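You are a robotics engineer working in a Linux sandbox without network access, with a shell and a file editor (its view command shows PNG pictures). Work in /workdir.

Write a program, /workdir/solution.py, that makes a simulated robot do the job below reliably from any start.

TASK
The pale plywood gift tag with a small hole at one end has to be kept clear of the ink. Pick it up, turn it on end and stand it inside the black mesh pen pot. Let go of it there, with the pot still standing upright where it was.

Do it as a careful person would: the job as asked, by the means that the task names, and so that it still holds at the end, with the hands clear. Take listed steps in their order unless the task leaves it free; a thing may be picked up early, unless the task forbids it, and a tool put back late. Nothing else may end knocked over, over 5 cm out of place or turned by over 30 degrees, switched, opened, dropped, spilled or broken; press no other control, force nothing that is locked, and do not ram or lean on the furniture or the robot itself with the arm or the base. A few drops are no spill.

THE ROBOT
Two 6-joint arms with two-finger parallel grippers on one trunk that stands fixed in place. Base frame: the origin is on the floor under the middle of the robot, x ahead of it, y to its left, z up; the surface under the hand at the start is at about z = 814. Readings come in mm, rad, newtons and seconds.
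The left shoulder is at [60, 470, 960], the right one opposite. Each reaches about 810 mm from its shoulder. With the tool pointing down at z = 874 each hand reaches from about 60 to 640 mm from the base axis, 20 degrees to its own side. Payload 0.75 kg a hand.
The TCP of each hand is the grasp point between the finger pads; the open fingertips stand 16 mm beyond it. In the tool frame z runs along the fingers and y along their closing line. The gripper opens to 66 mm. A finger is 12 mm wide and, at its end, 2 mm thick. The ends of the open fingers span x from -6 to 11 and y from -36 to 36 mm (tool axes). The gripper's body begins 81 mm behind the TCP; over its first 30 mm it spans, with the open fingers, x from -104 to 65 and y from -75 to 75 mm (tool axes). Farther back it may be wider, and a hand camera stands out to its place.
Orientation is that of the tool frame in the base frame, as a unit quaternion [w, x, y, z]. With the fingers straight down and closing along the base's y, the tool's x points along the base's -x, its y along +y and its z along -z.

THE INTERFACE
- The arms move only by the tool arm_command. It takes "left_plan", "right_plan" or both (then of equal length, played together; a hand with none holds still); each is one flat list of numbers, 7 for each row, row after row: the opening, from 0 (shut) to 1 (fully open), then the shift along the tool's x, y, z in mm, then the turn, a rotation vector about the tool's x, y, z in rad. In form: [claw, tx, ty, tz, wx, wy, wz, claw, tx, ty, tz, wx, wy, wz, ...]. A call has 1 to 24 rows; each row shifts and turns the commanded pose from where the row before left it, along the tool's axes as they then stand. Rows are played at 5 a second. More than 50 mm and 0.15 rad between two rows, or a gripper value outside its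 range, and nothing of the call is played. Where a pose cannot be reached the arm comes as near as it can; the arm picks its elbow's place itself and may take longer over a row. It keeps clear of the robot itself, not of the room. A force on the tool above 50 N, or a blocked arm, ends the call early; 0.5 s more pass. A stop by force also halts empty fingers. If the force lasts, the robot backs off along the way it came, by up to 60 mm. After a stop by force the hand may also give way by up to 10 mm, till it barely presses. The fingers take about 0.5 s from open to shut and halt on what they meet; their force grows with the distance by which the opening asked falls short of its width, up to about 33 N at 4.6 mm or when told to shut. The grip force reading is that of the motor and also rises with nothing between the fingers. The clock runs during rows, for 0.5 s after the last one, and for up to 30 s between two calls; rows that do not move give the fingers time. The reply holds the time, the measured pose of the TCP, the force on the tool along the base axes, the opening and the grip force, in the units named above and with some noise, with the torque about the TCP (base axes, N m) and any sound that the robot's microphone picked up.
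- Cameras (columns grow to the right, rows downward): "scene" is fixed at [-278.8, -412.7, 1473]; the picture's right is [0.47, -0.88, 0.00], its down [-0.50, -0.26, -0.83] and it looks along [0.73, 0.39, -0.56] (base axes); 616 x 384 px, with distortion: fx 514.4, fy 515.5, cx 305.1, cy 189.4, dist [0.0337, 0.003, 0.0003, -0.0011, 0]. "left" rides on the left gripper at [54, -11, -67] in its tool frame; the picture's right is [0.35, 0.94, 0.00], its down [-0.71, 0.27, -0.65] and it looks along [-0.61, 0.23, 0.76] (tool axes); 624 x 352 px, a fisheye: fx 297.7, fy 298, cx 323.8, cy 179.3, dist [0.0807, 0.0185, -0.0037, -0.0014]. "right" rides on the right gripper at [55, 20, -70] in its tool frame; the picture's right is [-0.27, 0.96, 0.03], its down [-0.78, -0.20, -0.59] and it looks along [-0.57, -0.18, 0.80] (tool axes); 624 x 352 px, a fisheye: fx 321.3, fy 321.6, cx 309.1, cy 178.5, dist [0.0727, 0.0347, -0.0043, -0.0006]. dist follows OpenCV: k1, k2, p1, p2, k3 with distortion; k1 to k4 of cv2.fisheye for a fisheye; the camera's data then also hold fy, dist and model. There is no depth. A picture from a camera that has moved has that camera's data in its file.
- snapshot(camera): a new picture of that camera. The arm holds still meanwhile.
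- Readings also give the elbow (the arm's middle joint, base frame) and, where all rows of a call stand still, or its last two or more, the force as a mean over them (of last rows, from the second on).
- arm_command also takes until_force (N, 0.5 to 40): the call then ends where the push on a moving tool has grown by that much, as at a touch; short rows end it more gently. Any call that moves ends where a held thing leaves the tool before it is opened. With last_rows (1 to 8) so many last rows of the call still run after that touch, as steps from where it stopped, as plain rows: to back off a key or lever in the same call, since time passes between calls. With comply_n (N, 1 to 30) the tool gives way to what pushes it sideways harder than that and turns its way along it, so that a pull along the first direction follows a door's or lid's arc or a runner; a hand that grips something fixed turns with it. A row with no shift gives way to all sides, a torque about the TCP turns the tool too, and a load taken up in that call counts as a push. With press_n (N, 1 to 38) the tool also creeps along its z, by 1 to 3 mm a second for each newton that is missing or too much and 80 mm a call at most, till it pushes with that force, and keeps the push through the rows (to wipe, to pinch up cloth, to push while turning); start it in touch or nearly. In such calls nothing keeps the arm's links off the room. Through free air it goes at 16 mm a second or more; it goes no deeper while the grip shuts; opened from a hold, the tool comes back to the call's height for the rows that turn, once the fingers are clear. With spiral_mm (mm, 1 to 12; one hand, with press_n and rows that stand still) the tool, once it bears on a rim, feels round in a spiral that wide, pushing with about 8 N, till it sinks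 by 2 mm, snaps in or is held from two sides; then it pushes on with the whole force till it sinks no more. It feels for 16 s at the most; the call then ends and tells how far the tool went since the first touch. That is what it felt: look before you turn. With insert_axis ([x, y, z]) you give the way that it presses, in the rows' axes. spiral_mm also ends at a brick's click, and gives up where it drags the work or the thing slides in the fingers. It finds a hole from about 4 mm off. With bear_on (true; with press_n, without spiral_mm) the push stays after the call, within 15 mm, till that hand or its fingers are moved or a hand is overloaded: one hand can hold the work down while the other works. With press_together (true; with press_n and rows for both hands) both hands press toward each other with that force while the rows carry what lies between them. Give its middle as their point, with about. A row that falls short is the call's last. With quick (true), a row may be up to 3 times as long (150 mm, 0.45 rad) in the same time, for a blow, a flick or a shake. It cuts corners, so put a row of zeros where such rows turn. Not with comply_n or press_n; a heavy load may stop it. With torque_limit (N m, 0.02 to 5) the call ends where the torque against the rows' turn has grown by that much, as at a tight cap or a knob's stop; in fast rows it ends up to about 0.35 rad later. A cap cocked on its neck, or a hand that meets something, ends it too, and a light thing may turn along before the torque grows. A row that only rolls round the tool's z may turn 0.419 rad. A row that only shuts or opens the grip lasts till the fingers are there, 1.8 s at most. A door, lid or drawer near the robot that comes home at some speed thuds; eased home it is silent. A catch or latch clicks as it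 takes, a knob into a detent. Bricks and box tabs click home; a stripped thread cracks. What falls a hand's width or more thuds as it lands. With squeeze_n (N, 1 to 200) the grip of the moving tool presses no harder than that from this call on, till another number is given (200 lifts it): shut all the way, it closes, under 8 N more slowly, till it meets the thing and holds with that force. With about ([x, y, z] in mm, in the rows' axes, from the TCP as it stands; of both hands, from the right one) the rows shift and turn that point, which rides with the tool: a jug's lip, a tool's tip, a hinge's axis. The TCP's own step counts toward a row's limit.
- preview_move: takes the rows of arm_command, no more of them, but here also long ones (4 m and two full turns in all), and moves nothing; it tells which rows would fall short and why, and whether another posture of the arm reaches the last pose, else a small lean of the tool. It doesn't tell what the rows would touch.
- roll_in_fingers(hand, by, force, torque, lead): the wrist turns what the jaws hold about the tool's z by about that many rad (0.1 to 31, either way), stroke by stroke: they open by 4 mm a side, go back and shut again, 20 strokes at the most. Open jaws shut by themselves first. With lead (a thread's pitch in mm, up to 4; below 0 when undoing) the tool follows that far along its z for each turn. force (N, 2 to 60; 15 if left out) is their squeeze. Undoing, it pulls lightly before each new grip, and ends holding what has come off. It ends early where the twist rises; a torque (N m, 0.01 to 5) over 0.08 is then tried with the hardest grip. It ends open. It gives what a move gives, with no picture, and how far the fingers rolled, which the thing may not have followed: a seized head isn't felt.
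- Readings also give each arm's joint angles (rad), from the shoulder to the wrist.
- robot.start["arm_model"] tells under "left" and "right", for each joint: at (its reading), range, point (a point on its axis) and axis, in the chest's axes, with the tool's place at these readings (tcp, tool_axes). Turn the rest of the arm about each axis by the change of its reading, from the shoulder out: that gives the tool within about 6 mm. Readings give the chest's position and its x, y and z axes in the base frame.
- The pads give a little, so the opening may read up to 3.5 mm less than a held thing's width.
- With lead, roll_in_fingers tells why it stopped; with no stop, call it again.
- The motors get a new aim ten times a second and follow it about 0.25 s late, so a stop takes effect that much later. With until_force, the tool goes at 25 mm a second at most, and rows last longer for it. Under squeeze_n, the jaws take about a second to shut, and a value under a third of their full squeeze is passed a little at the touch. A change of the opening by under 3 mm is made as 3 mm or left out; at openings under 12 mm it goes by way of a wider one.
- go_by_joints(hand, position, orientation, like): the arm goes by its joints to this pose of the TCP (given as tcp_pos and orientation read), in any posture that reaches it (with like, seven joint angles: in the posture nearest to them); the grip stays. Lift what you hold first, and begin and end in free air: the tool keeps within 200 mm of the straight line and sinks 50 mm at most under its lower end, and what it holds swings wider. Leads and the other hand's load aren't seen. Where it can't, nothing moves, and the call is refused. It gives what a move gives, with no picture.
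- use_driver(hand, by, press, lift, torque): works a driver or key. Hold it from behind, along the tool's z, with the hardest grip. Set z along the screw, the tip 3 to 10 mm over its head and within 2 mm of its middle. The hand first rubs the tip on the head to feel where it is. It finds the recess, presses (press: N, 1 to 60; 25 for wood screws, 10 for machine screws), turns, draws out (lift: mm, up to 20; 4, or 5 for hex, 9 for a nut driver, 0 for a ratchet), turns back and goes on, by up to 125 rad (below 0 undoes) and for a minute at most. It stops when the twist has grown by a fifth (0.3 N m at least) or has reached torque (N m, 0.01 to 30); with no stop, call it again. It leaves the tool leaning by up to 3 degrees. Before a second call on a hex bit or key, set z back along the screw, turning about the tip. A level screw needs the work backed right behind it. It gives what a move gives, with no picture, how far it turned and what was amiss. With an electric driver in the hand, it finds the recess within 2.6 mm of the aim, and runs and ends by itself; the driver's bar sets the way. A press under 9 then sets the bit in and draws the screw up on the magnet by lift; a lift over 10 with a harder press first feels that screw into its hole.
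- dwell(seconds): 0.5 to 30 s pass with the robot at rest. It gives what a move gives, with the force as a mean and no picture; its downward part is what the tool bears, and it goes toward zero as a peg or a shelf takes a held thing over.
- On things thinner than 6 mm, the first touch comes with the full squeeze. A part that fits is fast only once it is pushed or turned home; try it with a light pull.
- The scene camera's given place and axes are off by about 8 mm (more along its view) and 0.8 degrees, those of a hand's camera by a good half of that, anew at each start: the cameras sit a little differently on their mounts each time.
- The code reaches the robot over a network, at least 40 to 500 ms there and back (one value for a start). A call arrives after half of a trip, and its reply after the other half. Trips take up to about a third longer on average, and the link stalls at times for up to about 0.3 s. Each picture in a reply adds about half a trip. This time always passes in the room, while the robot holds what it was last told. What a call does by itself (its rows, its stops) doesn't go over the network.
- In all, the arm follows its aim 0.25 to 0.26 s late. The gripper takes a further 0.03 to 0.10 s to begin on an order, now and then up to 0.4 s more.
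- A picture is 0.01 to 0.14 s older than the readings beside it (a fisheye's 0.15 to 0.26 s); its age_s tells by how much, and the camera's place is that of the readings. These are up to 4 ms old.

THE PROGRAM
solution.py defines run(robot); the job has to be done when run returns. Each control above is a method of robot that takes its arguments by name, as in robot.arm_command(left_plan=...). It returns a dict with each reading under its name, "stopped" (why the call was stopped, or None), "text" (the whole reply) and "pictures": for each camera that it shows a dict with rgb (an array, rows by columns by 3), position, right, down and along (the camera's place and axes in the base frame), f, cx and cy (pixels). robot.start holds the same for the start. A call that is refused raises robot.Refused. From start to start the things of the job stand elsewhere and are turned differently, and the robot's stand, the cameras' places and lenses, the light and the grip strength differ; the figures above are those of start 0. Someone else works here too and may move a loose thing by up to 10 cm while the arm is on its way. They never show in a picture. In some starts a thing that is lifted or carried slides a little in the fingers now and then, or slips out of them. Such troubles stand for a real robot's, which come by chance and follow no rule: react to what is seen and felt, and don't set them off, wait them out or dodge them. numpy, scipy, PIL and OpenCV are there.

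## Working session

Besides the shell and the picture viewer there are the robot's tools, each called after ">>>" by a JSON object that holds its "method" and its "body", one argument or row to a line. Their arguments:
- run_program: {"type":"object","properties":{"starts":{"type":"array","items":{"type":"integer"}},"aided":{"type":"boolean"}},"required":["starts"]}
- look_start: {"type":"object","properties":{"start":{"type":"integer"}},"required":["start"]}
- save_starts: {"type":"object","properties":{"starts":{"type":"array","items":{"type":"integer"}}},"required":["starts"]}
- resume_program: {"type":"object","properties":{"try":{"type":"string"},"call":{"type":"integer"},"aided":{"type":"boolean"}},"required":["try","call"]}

Start 0 reads:
t: 0.0
left_tcp_pos: [287.5, 43.5, 1104.9]
left_orientation: [-0.003, 0.0, 1.0, 0.006]
left_force: [0.3, -0.5, -0.2]
left_ft_torque: [-0.03, 0.03, -0.02]
left_finger_gap: 66.0
left_grasp_force: 0.1
left_joint angles: [1.08, 0.578, 0.0, 0.56, 0.0, 2.018, 1.08]
left_elbow: [161.1, 280.9, 1179.1]
right_tcp_pos: [330.0, -300.0, 1134.4]
right_orientation: [-0.004, 0.001, 1.0, -0.003]
right_force: [1.0, 1.0, -1.1]
right_ft_torque: [-0.02, -0.02, -0.04]
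right_finger_gap: 66.0
right_grasp_force: 0.1
right_joint angles: [0.562, -0.099, 0.0, 1.436, -0.002, 1.815, 0.562]
right_elbow: [84.9, -454.0, 1264.1]
chest position: [0.2, 0.1, 960.1]
chest axes: [[1.0, 0.0, 0.0], [0.0, 1.0, 0.0], [0.0, 0.0, 1.0]]
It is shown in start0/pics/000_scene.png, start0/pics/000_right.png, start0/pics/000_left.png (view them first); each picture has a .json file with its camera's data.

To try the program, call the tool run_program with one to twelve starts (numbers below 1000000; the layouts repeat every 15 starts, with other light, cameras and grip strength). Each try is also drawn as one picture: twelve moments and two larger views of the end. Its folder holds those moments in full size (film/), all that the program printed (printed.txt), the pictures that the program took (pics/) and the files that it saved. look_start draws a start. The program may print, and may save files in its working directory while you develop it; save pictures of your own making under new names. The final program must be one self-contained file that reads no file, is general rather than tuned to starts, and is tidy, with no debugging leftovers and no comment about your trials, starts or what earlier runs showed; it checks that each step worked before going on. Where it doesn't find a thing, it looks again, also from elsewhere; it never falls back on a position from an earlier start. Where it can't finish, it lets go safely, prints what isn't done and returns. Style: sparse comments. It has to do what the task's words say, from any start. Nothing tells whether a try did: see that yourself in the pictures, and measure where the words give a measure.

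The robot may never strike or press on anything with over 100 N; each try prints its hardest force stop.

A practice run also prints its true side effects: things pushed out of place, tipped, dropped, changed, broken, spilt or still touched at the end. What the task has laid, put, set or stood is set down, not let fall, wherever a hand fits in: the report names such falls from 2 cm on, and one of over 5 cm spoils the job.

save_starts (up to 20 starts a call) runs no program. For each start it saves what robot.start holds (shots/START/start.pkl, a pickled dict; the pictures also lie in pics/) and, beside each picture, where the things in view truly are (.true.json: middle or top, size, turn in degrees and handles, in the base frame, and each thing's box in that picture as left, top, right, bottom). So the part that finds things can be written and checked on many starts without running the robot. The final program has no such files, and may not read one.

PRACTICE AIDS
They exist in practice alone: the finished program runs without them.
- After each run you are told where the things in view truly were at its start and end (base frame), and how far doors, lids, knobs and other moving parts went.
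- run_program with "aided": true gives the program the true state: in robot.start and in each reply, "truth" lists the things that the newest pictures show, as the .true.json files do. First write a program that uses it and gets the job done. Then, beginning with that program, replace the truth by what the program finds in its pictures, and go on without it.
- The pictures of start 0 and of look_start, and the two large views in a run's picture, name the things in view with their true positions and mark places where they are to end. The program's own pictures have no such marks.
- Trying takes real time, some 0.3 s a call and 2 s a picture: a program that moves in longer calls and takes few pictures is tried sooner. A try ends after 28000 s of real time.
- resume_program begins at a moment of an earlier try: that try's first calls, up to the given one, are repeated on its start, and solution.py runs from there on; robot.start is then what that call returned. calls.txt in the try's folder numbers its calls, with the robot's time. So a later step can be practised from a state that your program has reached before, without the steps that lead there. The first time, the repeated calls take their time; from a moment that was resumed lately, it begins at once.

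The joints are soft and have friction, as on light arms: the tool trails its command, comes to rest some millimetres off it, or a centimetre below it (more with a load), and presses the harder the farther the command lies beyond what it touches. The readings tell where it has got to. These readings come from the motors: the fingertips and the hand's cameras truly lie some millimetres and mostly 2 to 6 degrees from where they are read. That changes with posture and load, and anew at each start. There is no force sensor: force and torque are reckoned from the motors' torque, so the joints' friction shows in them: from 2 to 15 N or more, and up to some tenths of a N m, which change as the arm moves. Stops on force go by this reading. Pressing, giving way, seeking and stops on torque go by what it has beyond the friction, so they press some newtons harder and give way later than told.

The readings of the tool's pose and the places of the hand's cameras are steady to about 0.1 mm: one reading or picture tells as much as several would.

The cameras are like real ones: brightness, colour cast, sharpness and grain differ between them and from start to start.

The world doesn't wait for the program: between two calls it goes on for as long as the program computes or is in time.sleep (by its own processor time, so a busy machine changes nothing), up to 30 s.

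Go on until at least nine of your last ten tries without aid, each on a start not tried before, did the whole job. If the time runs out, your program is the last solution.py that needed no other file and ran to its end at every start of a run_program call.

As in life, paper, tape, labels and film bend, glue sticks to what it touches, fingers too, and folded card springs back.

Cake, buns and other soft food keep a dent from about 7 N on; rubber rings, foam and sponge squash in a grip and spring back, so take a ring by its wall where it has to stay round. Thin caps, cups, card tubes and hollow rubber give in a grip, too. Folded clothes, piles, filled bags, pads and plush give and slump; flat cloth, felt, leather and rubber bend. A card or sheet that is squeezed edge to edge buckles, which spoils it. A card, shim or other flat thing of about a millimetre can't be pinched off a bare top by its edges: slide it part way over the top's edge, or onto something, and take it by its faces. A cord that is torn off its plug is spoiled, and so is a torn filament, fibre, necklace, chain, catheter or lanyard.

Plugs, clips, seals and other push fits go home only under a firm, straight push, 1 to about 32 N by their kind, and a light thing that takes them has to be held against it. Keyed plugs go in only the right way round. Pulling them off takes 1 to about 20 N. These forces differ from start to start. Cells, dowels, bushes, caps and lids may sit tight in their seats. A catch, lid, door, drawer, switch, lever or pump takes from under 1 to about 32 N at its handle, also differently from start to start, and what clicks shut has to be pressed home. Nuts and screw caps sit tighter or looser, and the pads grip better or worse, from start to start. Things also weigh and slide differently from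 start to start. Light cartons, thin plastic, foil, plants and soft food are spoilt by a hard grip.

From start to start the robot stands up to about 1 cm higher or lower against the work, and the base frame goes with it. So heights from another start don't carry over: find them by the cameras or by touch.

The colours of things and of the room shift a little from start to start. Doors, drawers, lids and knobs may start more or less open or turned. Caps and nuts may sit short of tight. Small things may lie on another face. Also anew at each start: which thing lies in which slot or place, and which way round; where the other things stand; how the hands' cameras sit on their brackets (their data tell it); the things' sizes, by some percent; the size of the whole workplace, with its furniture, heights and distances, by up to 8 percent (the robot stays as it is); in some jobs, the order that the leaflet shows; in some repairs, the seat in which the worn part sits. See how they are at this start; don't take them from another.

```bash
cd /workdir; ls -laR . | head -50; for f in start0/pics/*.json; do echo $f; cat $f; echo; done; nproc; python3 -c "import cv2, numpy, scipy; print(cv2.__version__, numpy.__version__, scipy.__version__)"
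```

```text
.:
total 16
drwxr-xr-x  4 agent agent 4096 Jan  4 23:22 .
drwxr-xr-x 22 root  root  4096 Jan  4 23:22 ..
drwxr-xr-x  2 agent agent 4096 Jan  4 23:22 pics
drwxr-xr-x  3 agent agent 4096 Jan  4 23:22 start0

./pics:
total 8
drwxr-xr-x 2 agent agent 4096 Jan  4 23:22 .
drwxr-xr-x 4 agent agent 4096 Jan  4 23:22 ..

./start0:
total 12
drwxr-xr-x 3 agent agent 4096 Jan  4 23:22 .
drwxr-xr-x 4 agent agent 4096 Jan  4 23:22 ..
drwxr-xr-x 2 agent agent 4096 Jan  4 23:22 pics

./start0/pics:
total 972
drwxr-xr-x 2 agent agent   4096 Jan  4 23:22 .
drwxr-xr-x 3 agent agent   4096 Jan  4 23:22 ..
-rw-r--r-- 1 agent agent    271 Jan  1  1970 000_left.json
-rw-r--r-- 1 agent agent 269252 Jan  1  1970 000_left.png
-rw-r--r-- 1 agent agent    275 Jan  1  1970 000_right.json
-rw-r--r-- 1 agent agent 352426 Jan  1  1970 000_right.png
-rw-r--r-- 1 agent agent    275 Jan  1  1970 000_scene.json
-rw-r--r-- 1 agent agent 347375 Jan  1  1970 000_scene.png
start0/pics/000_left.json
{"position": [234.0, 32.7, 1173.0], "right": [-0.3517, 0.936, 0.0163], "down": [0.7173, 0.2582, 0.6471], "along": [0.6014, 0.2392, -0.7622], "f": 297.7, "cx": 323.8, "cy": 179.3, "fy": 298.0, "dist": [0.0807, 0.0185, -0.0037, -0.0014], "model": "fisheye", "age_s": 0.236}
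start0/pics/000_right.json
{"position": [276.2, -278.0, 1204.8], "right": [0.271, 0.9619, -0.0361], "down": [0.7825, -0.1983, 0.5901], "along": [0.5605, -0.1882, -0.8064], "f": 321.3, "cx": 309.1, "cy": 178.5, "fy": 321.6, "dist": [0.0727, 0.0347, -0.0043, -0.0006], "model": "fisheye", "age_s": 0.227}
start0/pics/000_scene.json
{"position": [-278.8, -412.7, 1473.0], "right": [0.4679, -0.8838, 0.0], "down": [-0.4977, -0.2635, -0.8263], "along": [0.7303, 0.3867, -0.5632], "f": 514.4, "cx": 305.1, "cy": 189.4, "fy": 515.5, "dist": [0.0337, 0.003, 0.0003, -0.0011, 0], "model": "radial", "age_s": 0.082}
2
4.12.0 2.3.5 1.16.1
```

View /workdir/start0/pics/000_scene.png

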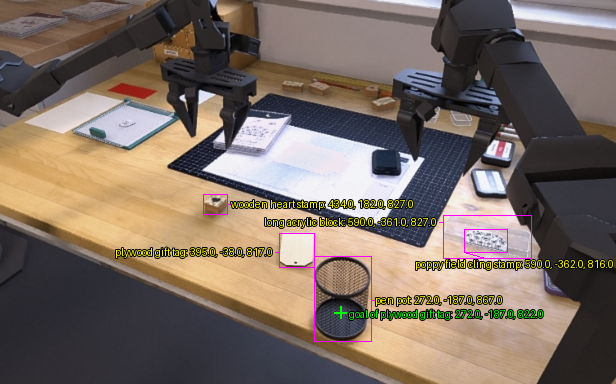

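View /workdir/start0/pics/000_right.png

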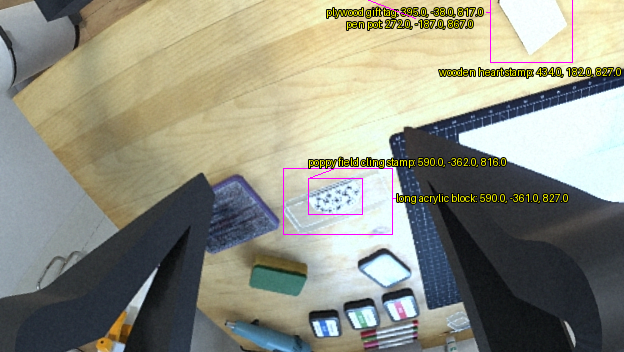

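View /workdir/start0/pics/000_left.png

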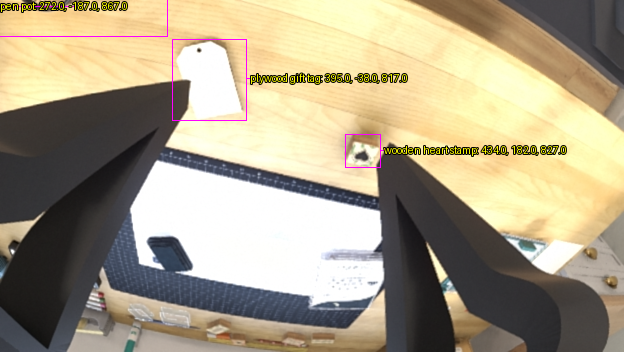

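>>> {"method": "save_starts", "body": {
  "starts": [0,1,2,3,4,5,6,7,8,9,10,11,12,13,14,15,16,17,18,19]
}}

```text
shots/0: start.pkl, pics/000_scene.true.json, pics/000_right.true.json, pics/000_left.true.json
shots/1: start.pkl, pics/000_scene.true.json, pics/000_right.true.json, pics/000_left.true.json
shots/2: start.pkl, pics/000_scene.true.json, pics/000_right.true.json, pics/000_left.true.json
shots/3: start.pkl, pics/000_scene.true.json, pics/000_right.true.json, pics/000_left.true.json
shots/4: start.pkl, pics/000_scene.true.json, pics/000_right.true.json, pics/000_left.true.json
shots/5: start.pkl, pics/000_scene.true.json, pics/000_right.true.json, pics/000_left.true.json
shots/6: start.pkl, pics/000_scene.true.json, pics/000_right.true.json, pics/000_left.true.json
shots/7: start.pkl, pics/000_scene.true.json, pics/000_right.true.json, pics/000_left.true.json
shots/8: start.pkl, pics/000_scene.true.json, pics/000_right.true.json, pics/000_left.true.json
shots/9: start.pkl, pics/000_scene.true.json, pics/000_right.true.json, pics/000_left.true.json
shots/10: start.pkl, pics/000_scene.true.json, pics/000_right.true.json, pics/000_left.true.json
shots/11: start.pkl, pics/000_scene.true.json, pics/000_right.true.json, pics/000_left.true.json
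shots/12: start.pkl, pics/000_scene.true.json, pics/000_right.true.json, pics/000_left.true.json
shots/13: start.pkl, pics/000_scene.true.json, pics/000_right.true.json, pics/000_left.true.json
shots/14: start.pkl, pics/000_scene.true.json, pics/000_right.true.json, pics/000_left.true.json
shots/15: start.pkl, pics/000_scene.true.json, pics/000_right.true.json, pics/000_left.true.json
shots/16: start.pkl, pics/000_scene.true.json, pics/000_right.true.json, pics/000_left.true.json
shots/17: start.pkl, pics/000_scene.true.json, pics/000_right.true.json, pics/000_left.true.json
shots/18: start.pkl, pics/000_scene.true.json, pics/000_right.true.json, pics/000_left.true.json
shots/19: start.pkl, pics/000_scene.true.json, pics/000_right.true.json, pics/000_left.true.json
```

```bash
cd /workdir; ls shots/0 shots/0/pics; cat shots/0/pics/000_scene.true.json; echo; python3 -c "
import pickle,numpy as np
s=pickle.load(open('shots/0/start.pkl','rb'))
def show(d,ind=0):
    for k,v in d.items():
        if isinstance(v,dict): print(' '*ind+str(k)); show(v,ind+2)
        elif isinstance(v,np.ndarray) and v.size>20: print(' '*ind+str(k),v.shape,v.dtype)
        else: print(' '*ind+str(k),repr(v))
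show(s)
"
```

```text
shots/0:
pics
start.pkl

shots/0/pics:
000_left.json
000_left.png
000_left.true.json
000_right.json
000_right.png
000_right.true.json
000_scene.json
000_scene.png
000_scene.true.json
{"time_s": 0.0, "things": [{"name": "plywood gift tag", "centre": [395.0, -38.0, 817.0], "size": [96.0, 64.0, 4.0], "yaw": -155.0, "tilt": 0, "foot_top_z": [814.0, 819.0], "box": [279, 233, 314, 267]}, {"name": "pen pot", "centre": [272.0, -187.0, 867.0], "size": [86.0, 86.0, 105.0], "yaw": -6.0, "tilt": 0, "foot_top_z": [814.0, 919.0], "box": [314, 256, 371, 341]}, {"name": "wooden heart stamp", "centre": [434.0, 182.0, 827.0], "size": [37.0, 35.0, 24.0], "yaw": -89.0, "tilt": 0, "foot_top_z": [814.0, 839.0], "box": [203, 194, 227, 214]}, {"name": "long acrylic block", "centre": [590.0, -361.0, 827.0], "size": [159.0, 63.0, 17.0], "yaw": -85.0, "tilt": 0, "foot_top_z": [818.0, 836.0], "box": [443, 215, 531, 258]}, {"name": "poppy field cling stamp", "centre": [590.0, -362.0, 816.0], "size": [81.0, 53.0, 4.0], "yaw": 95.0, "tilt": 180, "foot_top_z": [814.0, 818.0], "box": [464, 229, 507, 252]}]}
stopped None
text 't: 0.0\nleft_tcp_pos: [287.5, 43.5, 1104.9]\nleft_orientation: [-0.003, 0.0, 1.0, 0.006]\nleft_force: [0.3, -0.5, -0.2]\nleft_ft_torque: [-0.03, 0.03, -0.02]\nleft_finger_gap: 66.0\nleft_grasp_force: 0.1\nleft_joint angles: [1.08, 0.578, 0.0, 0.56, 0.0, 2.018, 1.08]\nleft_elbow: [161.1, 280.9, 1179.1]\nright_tcp_pos: [330.0, -300.0, 1134.4]\nright_orientation: [-0.004, 0.001, 1.0, -0.003]\nright_force: [1.0, 1.0, -1.1]\nright_ft_torque: [-0.02, -0.02, -0.04]\nright_finger_gap: 66.0\nright_grasp_force: 0.1\nright_joint angles: [0.562, -0.099, 0.0, 1.436, -0.002, 1.815, 0.562]\nright_elbow: [84.9, -454.0, 1264.1]\nchest position: [0.2, 0.1, 960.1]\nchest axes: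 [[1.0, 0.0, 0.0], [0.0, 1.0, 0.0], [0.0, 0.0, 1.0]]'
t 0.0
left_tcp_pos [287.5, 43.5, 1104.9]
left_orientation [-0.003, 0.0, 1.0, 0.006]
left_force [0.3, -0.5, -0.2]
left_ft_torque [-0.03, 0.03, -0.02]
left_finger_gap 66.0
left_grasp_force 0.1
left_joint angles [1.08, 0.578, 0.0, 0.56, 0.0, 2.018, 1.08]
left_elbow [161.1, 280.9, 1179.1]
right_tcp_pos [330.0, -300.0, 1134.4]
right_orientation [-0.004, 0.001, 1.0, -0.003]
right_force [1.0, 1.0, -1.1]
right_ft_torque [-0.02, -0.02, -0.04]
right_finger_gap 66.0
right_grasp_force 0.1
right_joint angles [0.562, -0.099, 0.0, 1.436, -0.002, 1.815, 0.562]
right_elbow [84.9, -454.0, 1264.1]
chest position [0.2, 0.1, 960.1]
chest axes [[1.0, 0.0, 0.0], [0.0, 1.0, 0.0], [0.0, 0.0, 1.0]]
pictures
  scene
    position array([-278.8, -412.7, 1473. ])
    right array([ 0.4679, -0.8838,  0.    ])
    down array([-0.4977, -0.2635, -0.8263])
    along array([ 0.7303,  0.3867, -0.5632])
    f 514.4
    cx 305.1
    cy 189.4
    fy 515.5
    dist array([ 0.0337,  0.003 ,  0.0003, -0.0011,  0.    ])
    model 'radial'
    age_s 0.082
    rgb (384, 616, 3) uint8
  right
    position array([ 276.2, -278. , 1204.8])
    right array([ 0.271 ,  0.9619, -0.0361])
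    down array([ 0.7825, -0.1983,  0.5901])
    along array([ 0.5605, -0.1882, -0.8064])
    f 321.3
    cx 309.1
    cy 178.5
    fy 321.6
    dist array([ 0.0727,  0.0347, -0.0043, -0.0006])
    model 'fisheye'
    age_s 0.227
    rgb (352, 624, 3) uint8
  left
    position array([ 234. ,   32.7, 1173. ])
    right array([-0.3517,  0.936 ,  0.0163])
    down array([0.7173, 0.2582, 0.6471])
    along array([ 0.6014,  0.2392, -0.7622])
    f 297.7
    cx 323.8
    cy 179.3
    fy 298.0
    dist array([ 0.0807,  0.0185, -0.0037, -0.0014])
    model 'fisheye'
    age_s 0.236
    rgb (352, 624, 3) uint8
arm_model
  left
    at [1.08106, 0.57805, 0.0, 0.56025, 0.00017, 2.01743, 1.07984]
    range [[-3.05433, 3.05433], [-1.81514, 1.22173], [0.0, 0.0], [0.03491, 3.10669], [-3.05433, 3.05433], [-1.8326, 2.19911], [-3.05433, 3.05433]]
    point [[60.0, 470.0, -48.0], [60.0, 470.0, 0.0], [60.0, 470.0, 0.0], [160.6, 281.3, 218.7], [246.0, 121.1, 302.5], [288.7, 41.0, 344.4], [288.0, 42.3, 239.7]]
    axis [[0.0, 0.0, -1.0], [0.8824, 0.4705, 0.0], [0.0, 0.0, 0.0], [0.8824, 0.4705, 0.0], [-0.4272, 0.8012, -0.419], [0.8824, 0.4704, -0.0001], [0.0068, -0.0125, 0.9999]]
    slides [False, False, False, False, False, False, False]
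    tcp [287.5, 43.5, 144.7]
    tool_axes [[-1.0, 0.0004, 0.006], [0.0004, 0.9999, 0.0125], [-0.006, 0.0125, -0.9999]]
  right
    at [0.56269, -0.09931, 0.0, 1.43588, -0.00122, 1.81584, 0.56287]
    range [[-3.05433, 3.05433], [-1.81514, 1.22173], [0.0, 0.0], [0.03491, 3.10669], [-3.05433, 3.05433], [-1.8326, 2.19911], [-3.05433, 3.05433]]
    point [[60.0, -470.0, -48.1], [60.0, -470.0, 0.0], [60.0, -470.0, 0.0], [84.9, -454.3, 304.4], [249.5, -350.5, 350.8], [331.8, -298.6, 374.0], [330.9, -299.3, 269.3]]
    axis [[0.0, 0.0, 1.0], [-0.5335, 0.8458, 0.0], [0.0, 0.0, 0.0], [-0.5335, 0.8458, 0.0], [0.8227, 0.519, 0.2321], [-0.5333, 0.8459, -0.0012], [-0.0086, -0.0069, -0.9999]]
    slides [False, False, False, False, False, False, False]
    tcp [330.1, -299.9, 174.3]
    tool_axes [[-1.0, 0.0012, 0.0078], [0.0011, 1.0, -0.0069], [-0.0078, -0.0069, -0.9999]]
```

```bash
cd /workdir; python3 -c "
import json,pickle
for i in range(20):
    s=pickle.load(open(f'shots/{i}/start.pkl','rb'))
    print(i, s['left_tcp_pos'], s['right_tcp_pos'], s['pictures']['scene']['position'])
    seen={}
    for c in ['scene','left','right']:
        t=json.load(open(f'shots/{i}/pics/000_{c}.true.json'))
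        for o in (t if isinstance(t,list) else t['things']):
            if 'tag' in o['name'] or 'pot' in o['name']:
                seen.setdefault(o['name'],[o,[]])[1].append(c)
    for k,(o,c) in seen.items(): print('   ',{a:b for a,b in o.items() if a!='box'},c)
"
python3 -c "
import cv2,numpy as np
for n,r in enumerate([range(0,9),range(9,18)]):
    ims=[cv2.imread(f'shots/{i}/pics/000_scene.png') for i in r]
    ims=[cv2.resize(im,(616,384)) for im in ims]
    for i,im in zip(r,ims): cv2.putText(im,str(i),(5,25),0,0.9,(0,255,255),2)
    cv2.imwrite(f'pics/m{n}.png',np.vstack([np.hstack(ims[k*3:k*3+3]) for k in range(3)]))
"
```

```text
0 [287.5, 43.5, 1104.9] [330.0, -300.0, 1134.4] [-278.8 -412.7 1473. ]
    {'name': 'plywood gift tag', 'centre': [395.0, -38.0, 817.0], 'size': [96.0, 64.0, 4.0], 'yaw': -155.0, 'tilt': 0, 'foot_top_z': [814.0, 819.0]} ['scene', 'left', 'right']
    {'name': 'pen pot', 'centre': [272.0, -187.0, 867.0], 'size': [86.0, 86.0, 105.0], 'yaw': -6.0, 'tilt': 0, 'foot_top_z': [814.0, 919.0]} ['scene', 'left', 'right']
1 [281.5, 71.4, 1070.3] [267.8, -111.4, 1070.6] [ 895.6  109.  1391.8]
    {'name': 'plywood gift tag', 'centre': [400.0, 29.0, 787.0], 'size': [93.0, 62.0, 4.0], 'yaw': -22.0, 'tilt': 0, 'foot_top_z': [785.0, 789.0]} ['scene', 'left', 'right']
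    {'name': 'pen pot', 'centre': [471.0, -103.0, 835.0], 'size': [82.0, 82.0, 101.0], 'yaw': 29.0, 'tilt': 0, 'foot_top_z': [785.0, 885.0]} ['scene', 'left', 'right']
2 [306.3, 179.5, 1084.5] [278.5, -82.2, 1082.1] [ 704.7  527.2 1386.9]
    {'name': 'plywood gift tag', 'centre': [434.0, 93.0, 797.0], 'size': [94.0, 63.0, 4.0], 'yaw': 31.0, 'tilt': 0, 'foot_top_z': [795.0, 799.0]} ['scene', 'left', 'right']
    {'name': 'pen pot', 'centre': [501.0, -51.0, 846.0], 'size': [84.0, 84.0, 102.0], 'yaw': -116.0, 'tilt': 0, 'foot_top_z': [795.0, 898.0]} ['scene', 'left', 'right']
3 [354.6, 223.0, 1078.0] [272.6, -98.6, 1063.4] [ -82.7  418.2 1418.2]
    {'name': 'plywood gift tag', 'centre': [330.0, 117.0, 710.0], 'size': [83.0, 55.0, 4.0], 'yaw': -176.0, 'tilt': 0, 'foot_top_z': [708.0, 712.0]} ['scene', 'left', 'right']
    {'name': 'pen pot', 'centre': [386.0, -14.0, 753.0], 'size': [74.0, 74.0, 90.0], 'yaw': -101.0, 'tilt': 0, 'foot_top_z': [708.0, 798.0]} ['scene', 'left', 'right']
4 [315.9, 161.0, 1047.4] [338.1, -106.6, 1015.9] [  34.7  375.2 1483.9]
    {'name': 'plywood gift tag', 'centre': [323.0, 75.0, 714.0], 'size': [83.0, 56.0, 4.0], 'yaw': -17.0, 'tilt': 0, 'foot_top_z': [712.0, 716.0]} ['scene', 'left', 'right']
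    {'name': 'pen pot', 'centre': [345.0, -32.0, 758.0], 'size': [74.0, 74.0, 91.0], 'yaw': -131.0, 'tilt': 0, 'foot_top_z': [712.0, 803.0]} ['scene', 'left', 'right']
5 [283.1, 64.4, 1066.5] [370.0, -194.6, 1003.1] [ 792.4  315.9 1308.4]
    {'name': 'plywood gift tag', 'centre': [428.0, 41.0, 726.0], 'size': [86.0, 57.0, 4.0], 'yaw': 156.0, 'tilt': 0, 'foot_top_z': [725.0, 728.0]} ['scene', 'left', 'right']
    {'name': 'pen pot', 'centre': [434.0, -177.0, 771.0], 'size': [76.0, 76.0, 93.0], 'yaw': -48.0, 'tilt': 0, 'foot_top_z': [725.0, 818.0]} ['scene', 'left', 'right']
6 [283.6, 62.4, 1061.7] [309.3, -172.8, 1098.8] [ 899.6  -97.7 1287. ]
    {'name': 'plywood gift tag', 'centre': [433.0, -16.0, 719.0], 'size': [85.0, 57.0, 4.0], 'yaw': 89.0, 'tilt': 0, 'foot_top_z': [717.0, 720.0]} ['scene', 'left', 'right']
    {'name': 'pen pot', 'centre': [348.0, -126.0, 763.0], 'size': [76.0, 76.0, 93.0], 'yaw': -121.0, 'tilt': 0, 'foot_top_z': [717.0, 810.0]} ['scene', 'left', 'right']
7 [295.0, 197.0, 1104.4] [277.6, -85.9, 1060.0] [ 844.7   54.3 1350.8]
    {'name': 'plywood gift tag', 'centre': [382.0, 143.0, 733.0], 'size': [86.0, 57.0, 4.0], 'yaw': 138.0, 'tilt': 0, 'foot_top_z': [732.0, 735.0]} ['scene', 'left', 'right']
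    {'name': 'pen pot', 'centre': [323.0, -37.0, 778.0], 'size': [76.0, 76.0, 93.0], 'yaw': 132.0, 'tilt': 0, 'foot_top_z': [732.0, 825.0]} ['scene', 'left', 'right']
8 [299.8, 189.5, 1128.1] [285.1, -56.8, 1044.2] [ 764.4  327.1 1439.5]
    {'name': 'plywood gift tag', 'centre': [456.0, 142.0, 727.0], 'size': [85.0, 57.0, 4.0], 'yaw': -48.0, 'tilt': 0, 'foot_top_z': [725.0, 729.0]} ['scene', 'left', 'right']
    {'name': 'pen pot', 'centre': [419.0, -1.0, 771.0], 'size': [76.0, 76.0, 93.0], 'yaw': -121.0, 'tilt': 0, 'foot_top_z': [725.0, 818.0]} ['scene', 'left', 'right']
9 [269.2, 110.7, 1128.7] [298.7, -190.8, 1092.7] [ 408.9  406.9 1605.1]
    {'name': 'plywood gift tag', 'centre': [503.0, 22.0, 805.0], 'size': [94.0, 63.0, 4.0], 'yaw': -92.0, 'tilt': 0, 'foot_top_z': [803.0, 808.0]} ['scene', 'left', 'right']
    {'name': 'pen pot', 'centre': [392.0, -103.0, 855.0], 'size': [84.0, 84.0, 103.0], 'yaw': 179.0, 'tilt': 0, 'foot_top_z': [803.0, 906.0]} ['scene', 'left', 'right']
10 [353.3, 25.9, 1011.3] [286.8, -207.6, 1113.3] [ 838.9  -31.2 1302.8]
    {'name': 'plywood gift tag', 'centre': [350.0, -20.0, 734.0], 'size': [88.0, 58.0, 4.0], 'yaw': -150.0, 'tilt': 0, 'foot_top_z': [732.0, 736.0]} ['scene', 'left', 'right']
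    {'name': 'pen pot', 'centre': [298.0, -135.0, 780.0], 'size': [78.0, 78.0, 95.0], 'yaw': -46.0, 'tilt': 0, 'foot_top_z': [732.0, 828.0]} ['scene', 'left', 'right']
11 [349.7, 230.0, 1087.9] [280.4, -75.1, 1085.8] [ 815.4   65.6 1451.6]
    {'name': 'plywood gift tag', 'centre': [351.0, 117.0, 801.0], 'size': [94.0, 63.0, 4.0], 'yaw': -75.0, 'tilt': 0, 'foot_top_z': [799.0, 803.0]} ['scene', 'left', 'right']
    {'name': 'pen pot', 'centre': [337.0, -19.0, 850.0], 'size': [84.0, 84.0, 102.0], 'yaw': -147.0, 'tilt': 0, 'foot_top_z': [799.0, 901.0]} ['scene', 'left', 'right']
12 [324.9, 264.0, 1108.2] [287.7, -37.0, 1070.5] [ 555.1 -423.6 1407.4]
    {'name': 'plywood gift tag', 'centre': [331.0, 185.0, 786.0], 'size': [94.0, 62.0, 4.0], 'yaw': -156.0, 'tilt': 0, 'foot_top_z': [784.0, 788.0]} ['scene', 'left', 'right']
    {'name': 'pen pot', 'centre': [351.0, -38.0, 835.0], 'size': [83.0, 83.0, 102.0], 'yaw': -48.0, 'tilt': 0, 'foot_top_z': [784.0, 886.0]} ['scene', 'left', 'right']
13 [342.9, 87.7, 985.2] [444.1, -384.6, 1026.3] [ 843.1  229.9 1287.4]
    {'name': 'plywood gift tag', 'centre': [437.0, 23.0, 711.0], 'size': [83.0, 56.0, 4.0], 'yaw': -109.0, 'tilt': 0, 'foot_top_z': [710.0, 713.0]} ['scene', 'left', 'right']
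    {'name': 'pen pot', 'centre': [358.0, -213.0, 755.0], 'size': [74.0, 74.0, 91.0], 'yaw': 15.0, 'tilt': 0, 'foot_top_z': [710.0, 800.0]} ['scene', 'left', 'right']
14 [328.2, 133.0, 1015.4] [314.3, -163.6, 1100.6] [ 622.5  390.6 1360.8]
    {'name': 'plywood gift tag', 'centre': [285.0, 94.0, 738.0], 'size': [86.0, 58.0, 4.0], 'yaw': 3.0, 'tilt': 0, 'foot_top_z': [736.0, 740.0]} ['scene', 'left', 'right']
    {'name': 'pen pot', 'centre': [340.0, -126.0, 783.0], 'size': [77.0, 77.0, 94.0], 'yaw': -152.0, 'tilt': 0, 'foot_top_z': [736.0, 830.0]} ['scene', 'left', 'right']
15 [396.6, 470.7, 1102.2] [310.5, -280.8, 1106.2] [-242.4 -398.4 1520.2]
    {'name': 'plywood gift tag', 'centre': [395.0, -38.0, 817.0], 'size': [96.0, 64.0, 4.0], 'yaw': -155.0, 'tilt': 0, 'foot_top_z': [814.0, 819.0]} ['scene', 'left', 'right']
    {'name': 'pen pot', 'centre': [272.0, -187.0, 867.0], 'size': [86.0, 86.0, 105.0], 'yaw': -6.0, 'tilt': 0, 'foot_top_z': [814.0, 919.0]} ['scene', 'left', 'right']
16 [265.6, 118.2, 1070.8] [306.6, -177.9, 1071.1] [ 751.5  308.7 1464.4]
    {'name': 'plywood gift tag', 'centre': [400.0, 29.0, 787.0], 'size': [93.0, 62.0, 4.0], 'yaw': -22.0, 'tilt': 0, 'foot_top_z': [785.0, 789.0]} ['scene', 'left', 'right']
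    {'name': 'pen pot', 'centre': [471.0, -103.0, 835.0], 'size': [82.0, 82.0, 101.0], 'yaw': 29.0, 'tilt': 0, 'foot_top_z': [785.0, 885.0]} ['scene', 'left', 'right']
17 [266.3, 115.9, 1126.7] [263.8, -121.1, 1082.6] [ 706.1 -220.4 1581.6]
    {'name': 'plywood gift tag', 'centre': [434.0, 93.0, 797.0], 'size': [94.0, 63.0, 4.0], 'yaw': 31.0, 'tilt': 0, 'foot_top_z': [795.0, 799.0]} ['scene', 'left', 'right']
    {'name': 'pen pot', 'centre': [501.0, -51.0, 846.0], 'size': [84.0, 84.0, 102.0], 'yaw': -116.0, 'tilt': 0, 'foot_top_z': [795.0, 898.0]} ['scene', 'left', 'right']
18 [318.6, 156.3, 1069.7] [285.0, -52.6, 1060.8] [ 515.4 -500.4 1253.2]
    {'name': 'plywood gift tag', 'centre': [330.0, 117.0, 710.0], 'size': [83.0, 55.0, 4.0], 'yaw': -176.0, 'tilt': 0, 'foot_top_z': [708.0, 712.0]} ['scene', 'left', 'right']
    {'name': 'pen pot', 'centre': [386.0, -14.0, 753.0], 'size': [74.0, 74.0, 90.0], 'yaw': -101.0, 'tilt': 0, 'foot_top_z': [708.0, 798.0]} ['scene', 'left', 'right']
19 [328.7, 132.4, 988.8] [342.7, -91.6, 1028.5] [ -78.2 -450.9 1331.7]
    {'name': 'plywood gift tag', 'centre': [323.0, 75.0, 714.0], 'size': [83.0, 56.0, 4.0], 'yaw': -17.0, 'tilt': 0, 'foot_top_z': [712.0, 716.0]} ['scene', 'left', 'right']
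    {'name': 'pen pot', 'centre': [345.0, -32.0, 758.0], 'size': [74.0, 74.0, 91.0], 'yaw': -131.0, 'tilt': 0, 'foot_top_z': [712.0, 803.0]} ['scene', 'left', 'right']
```

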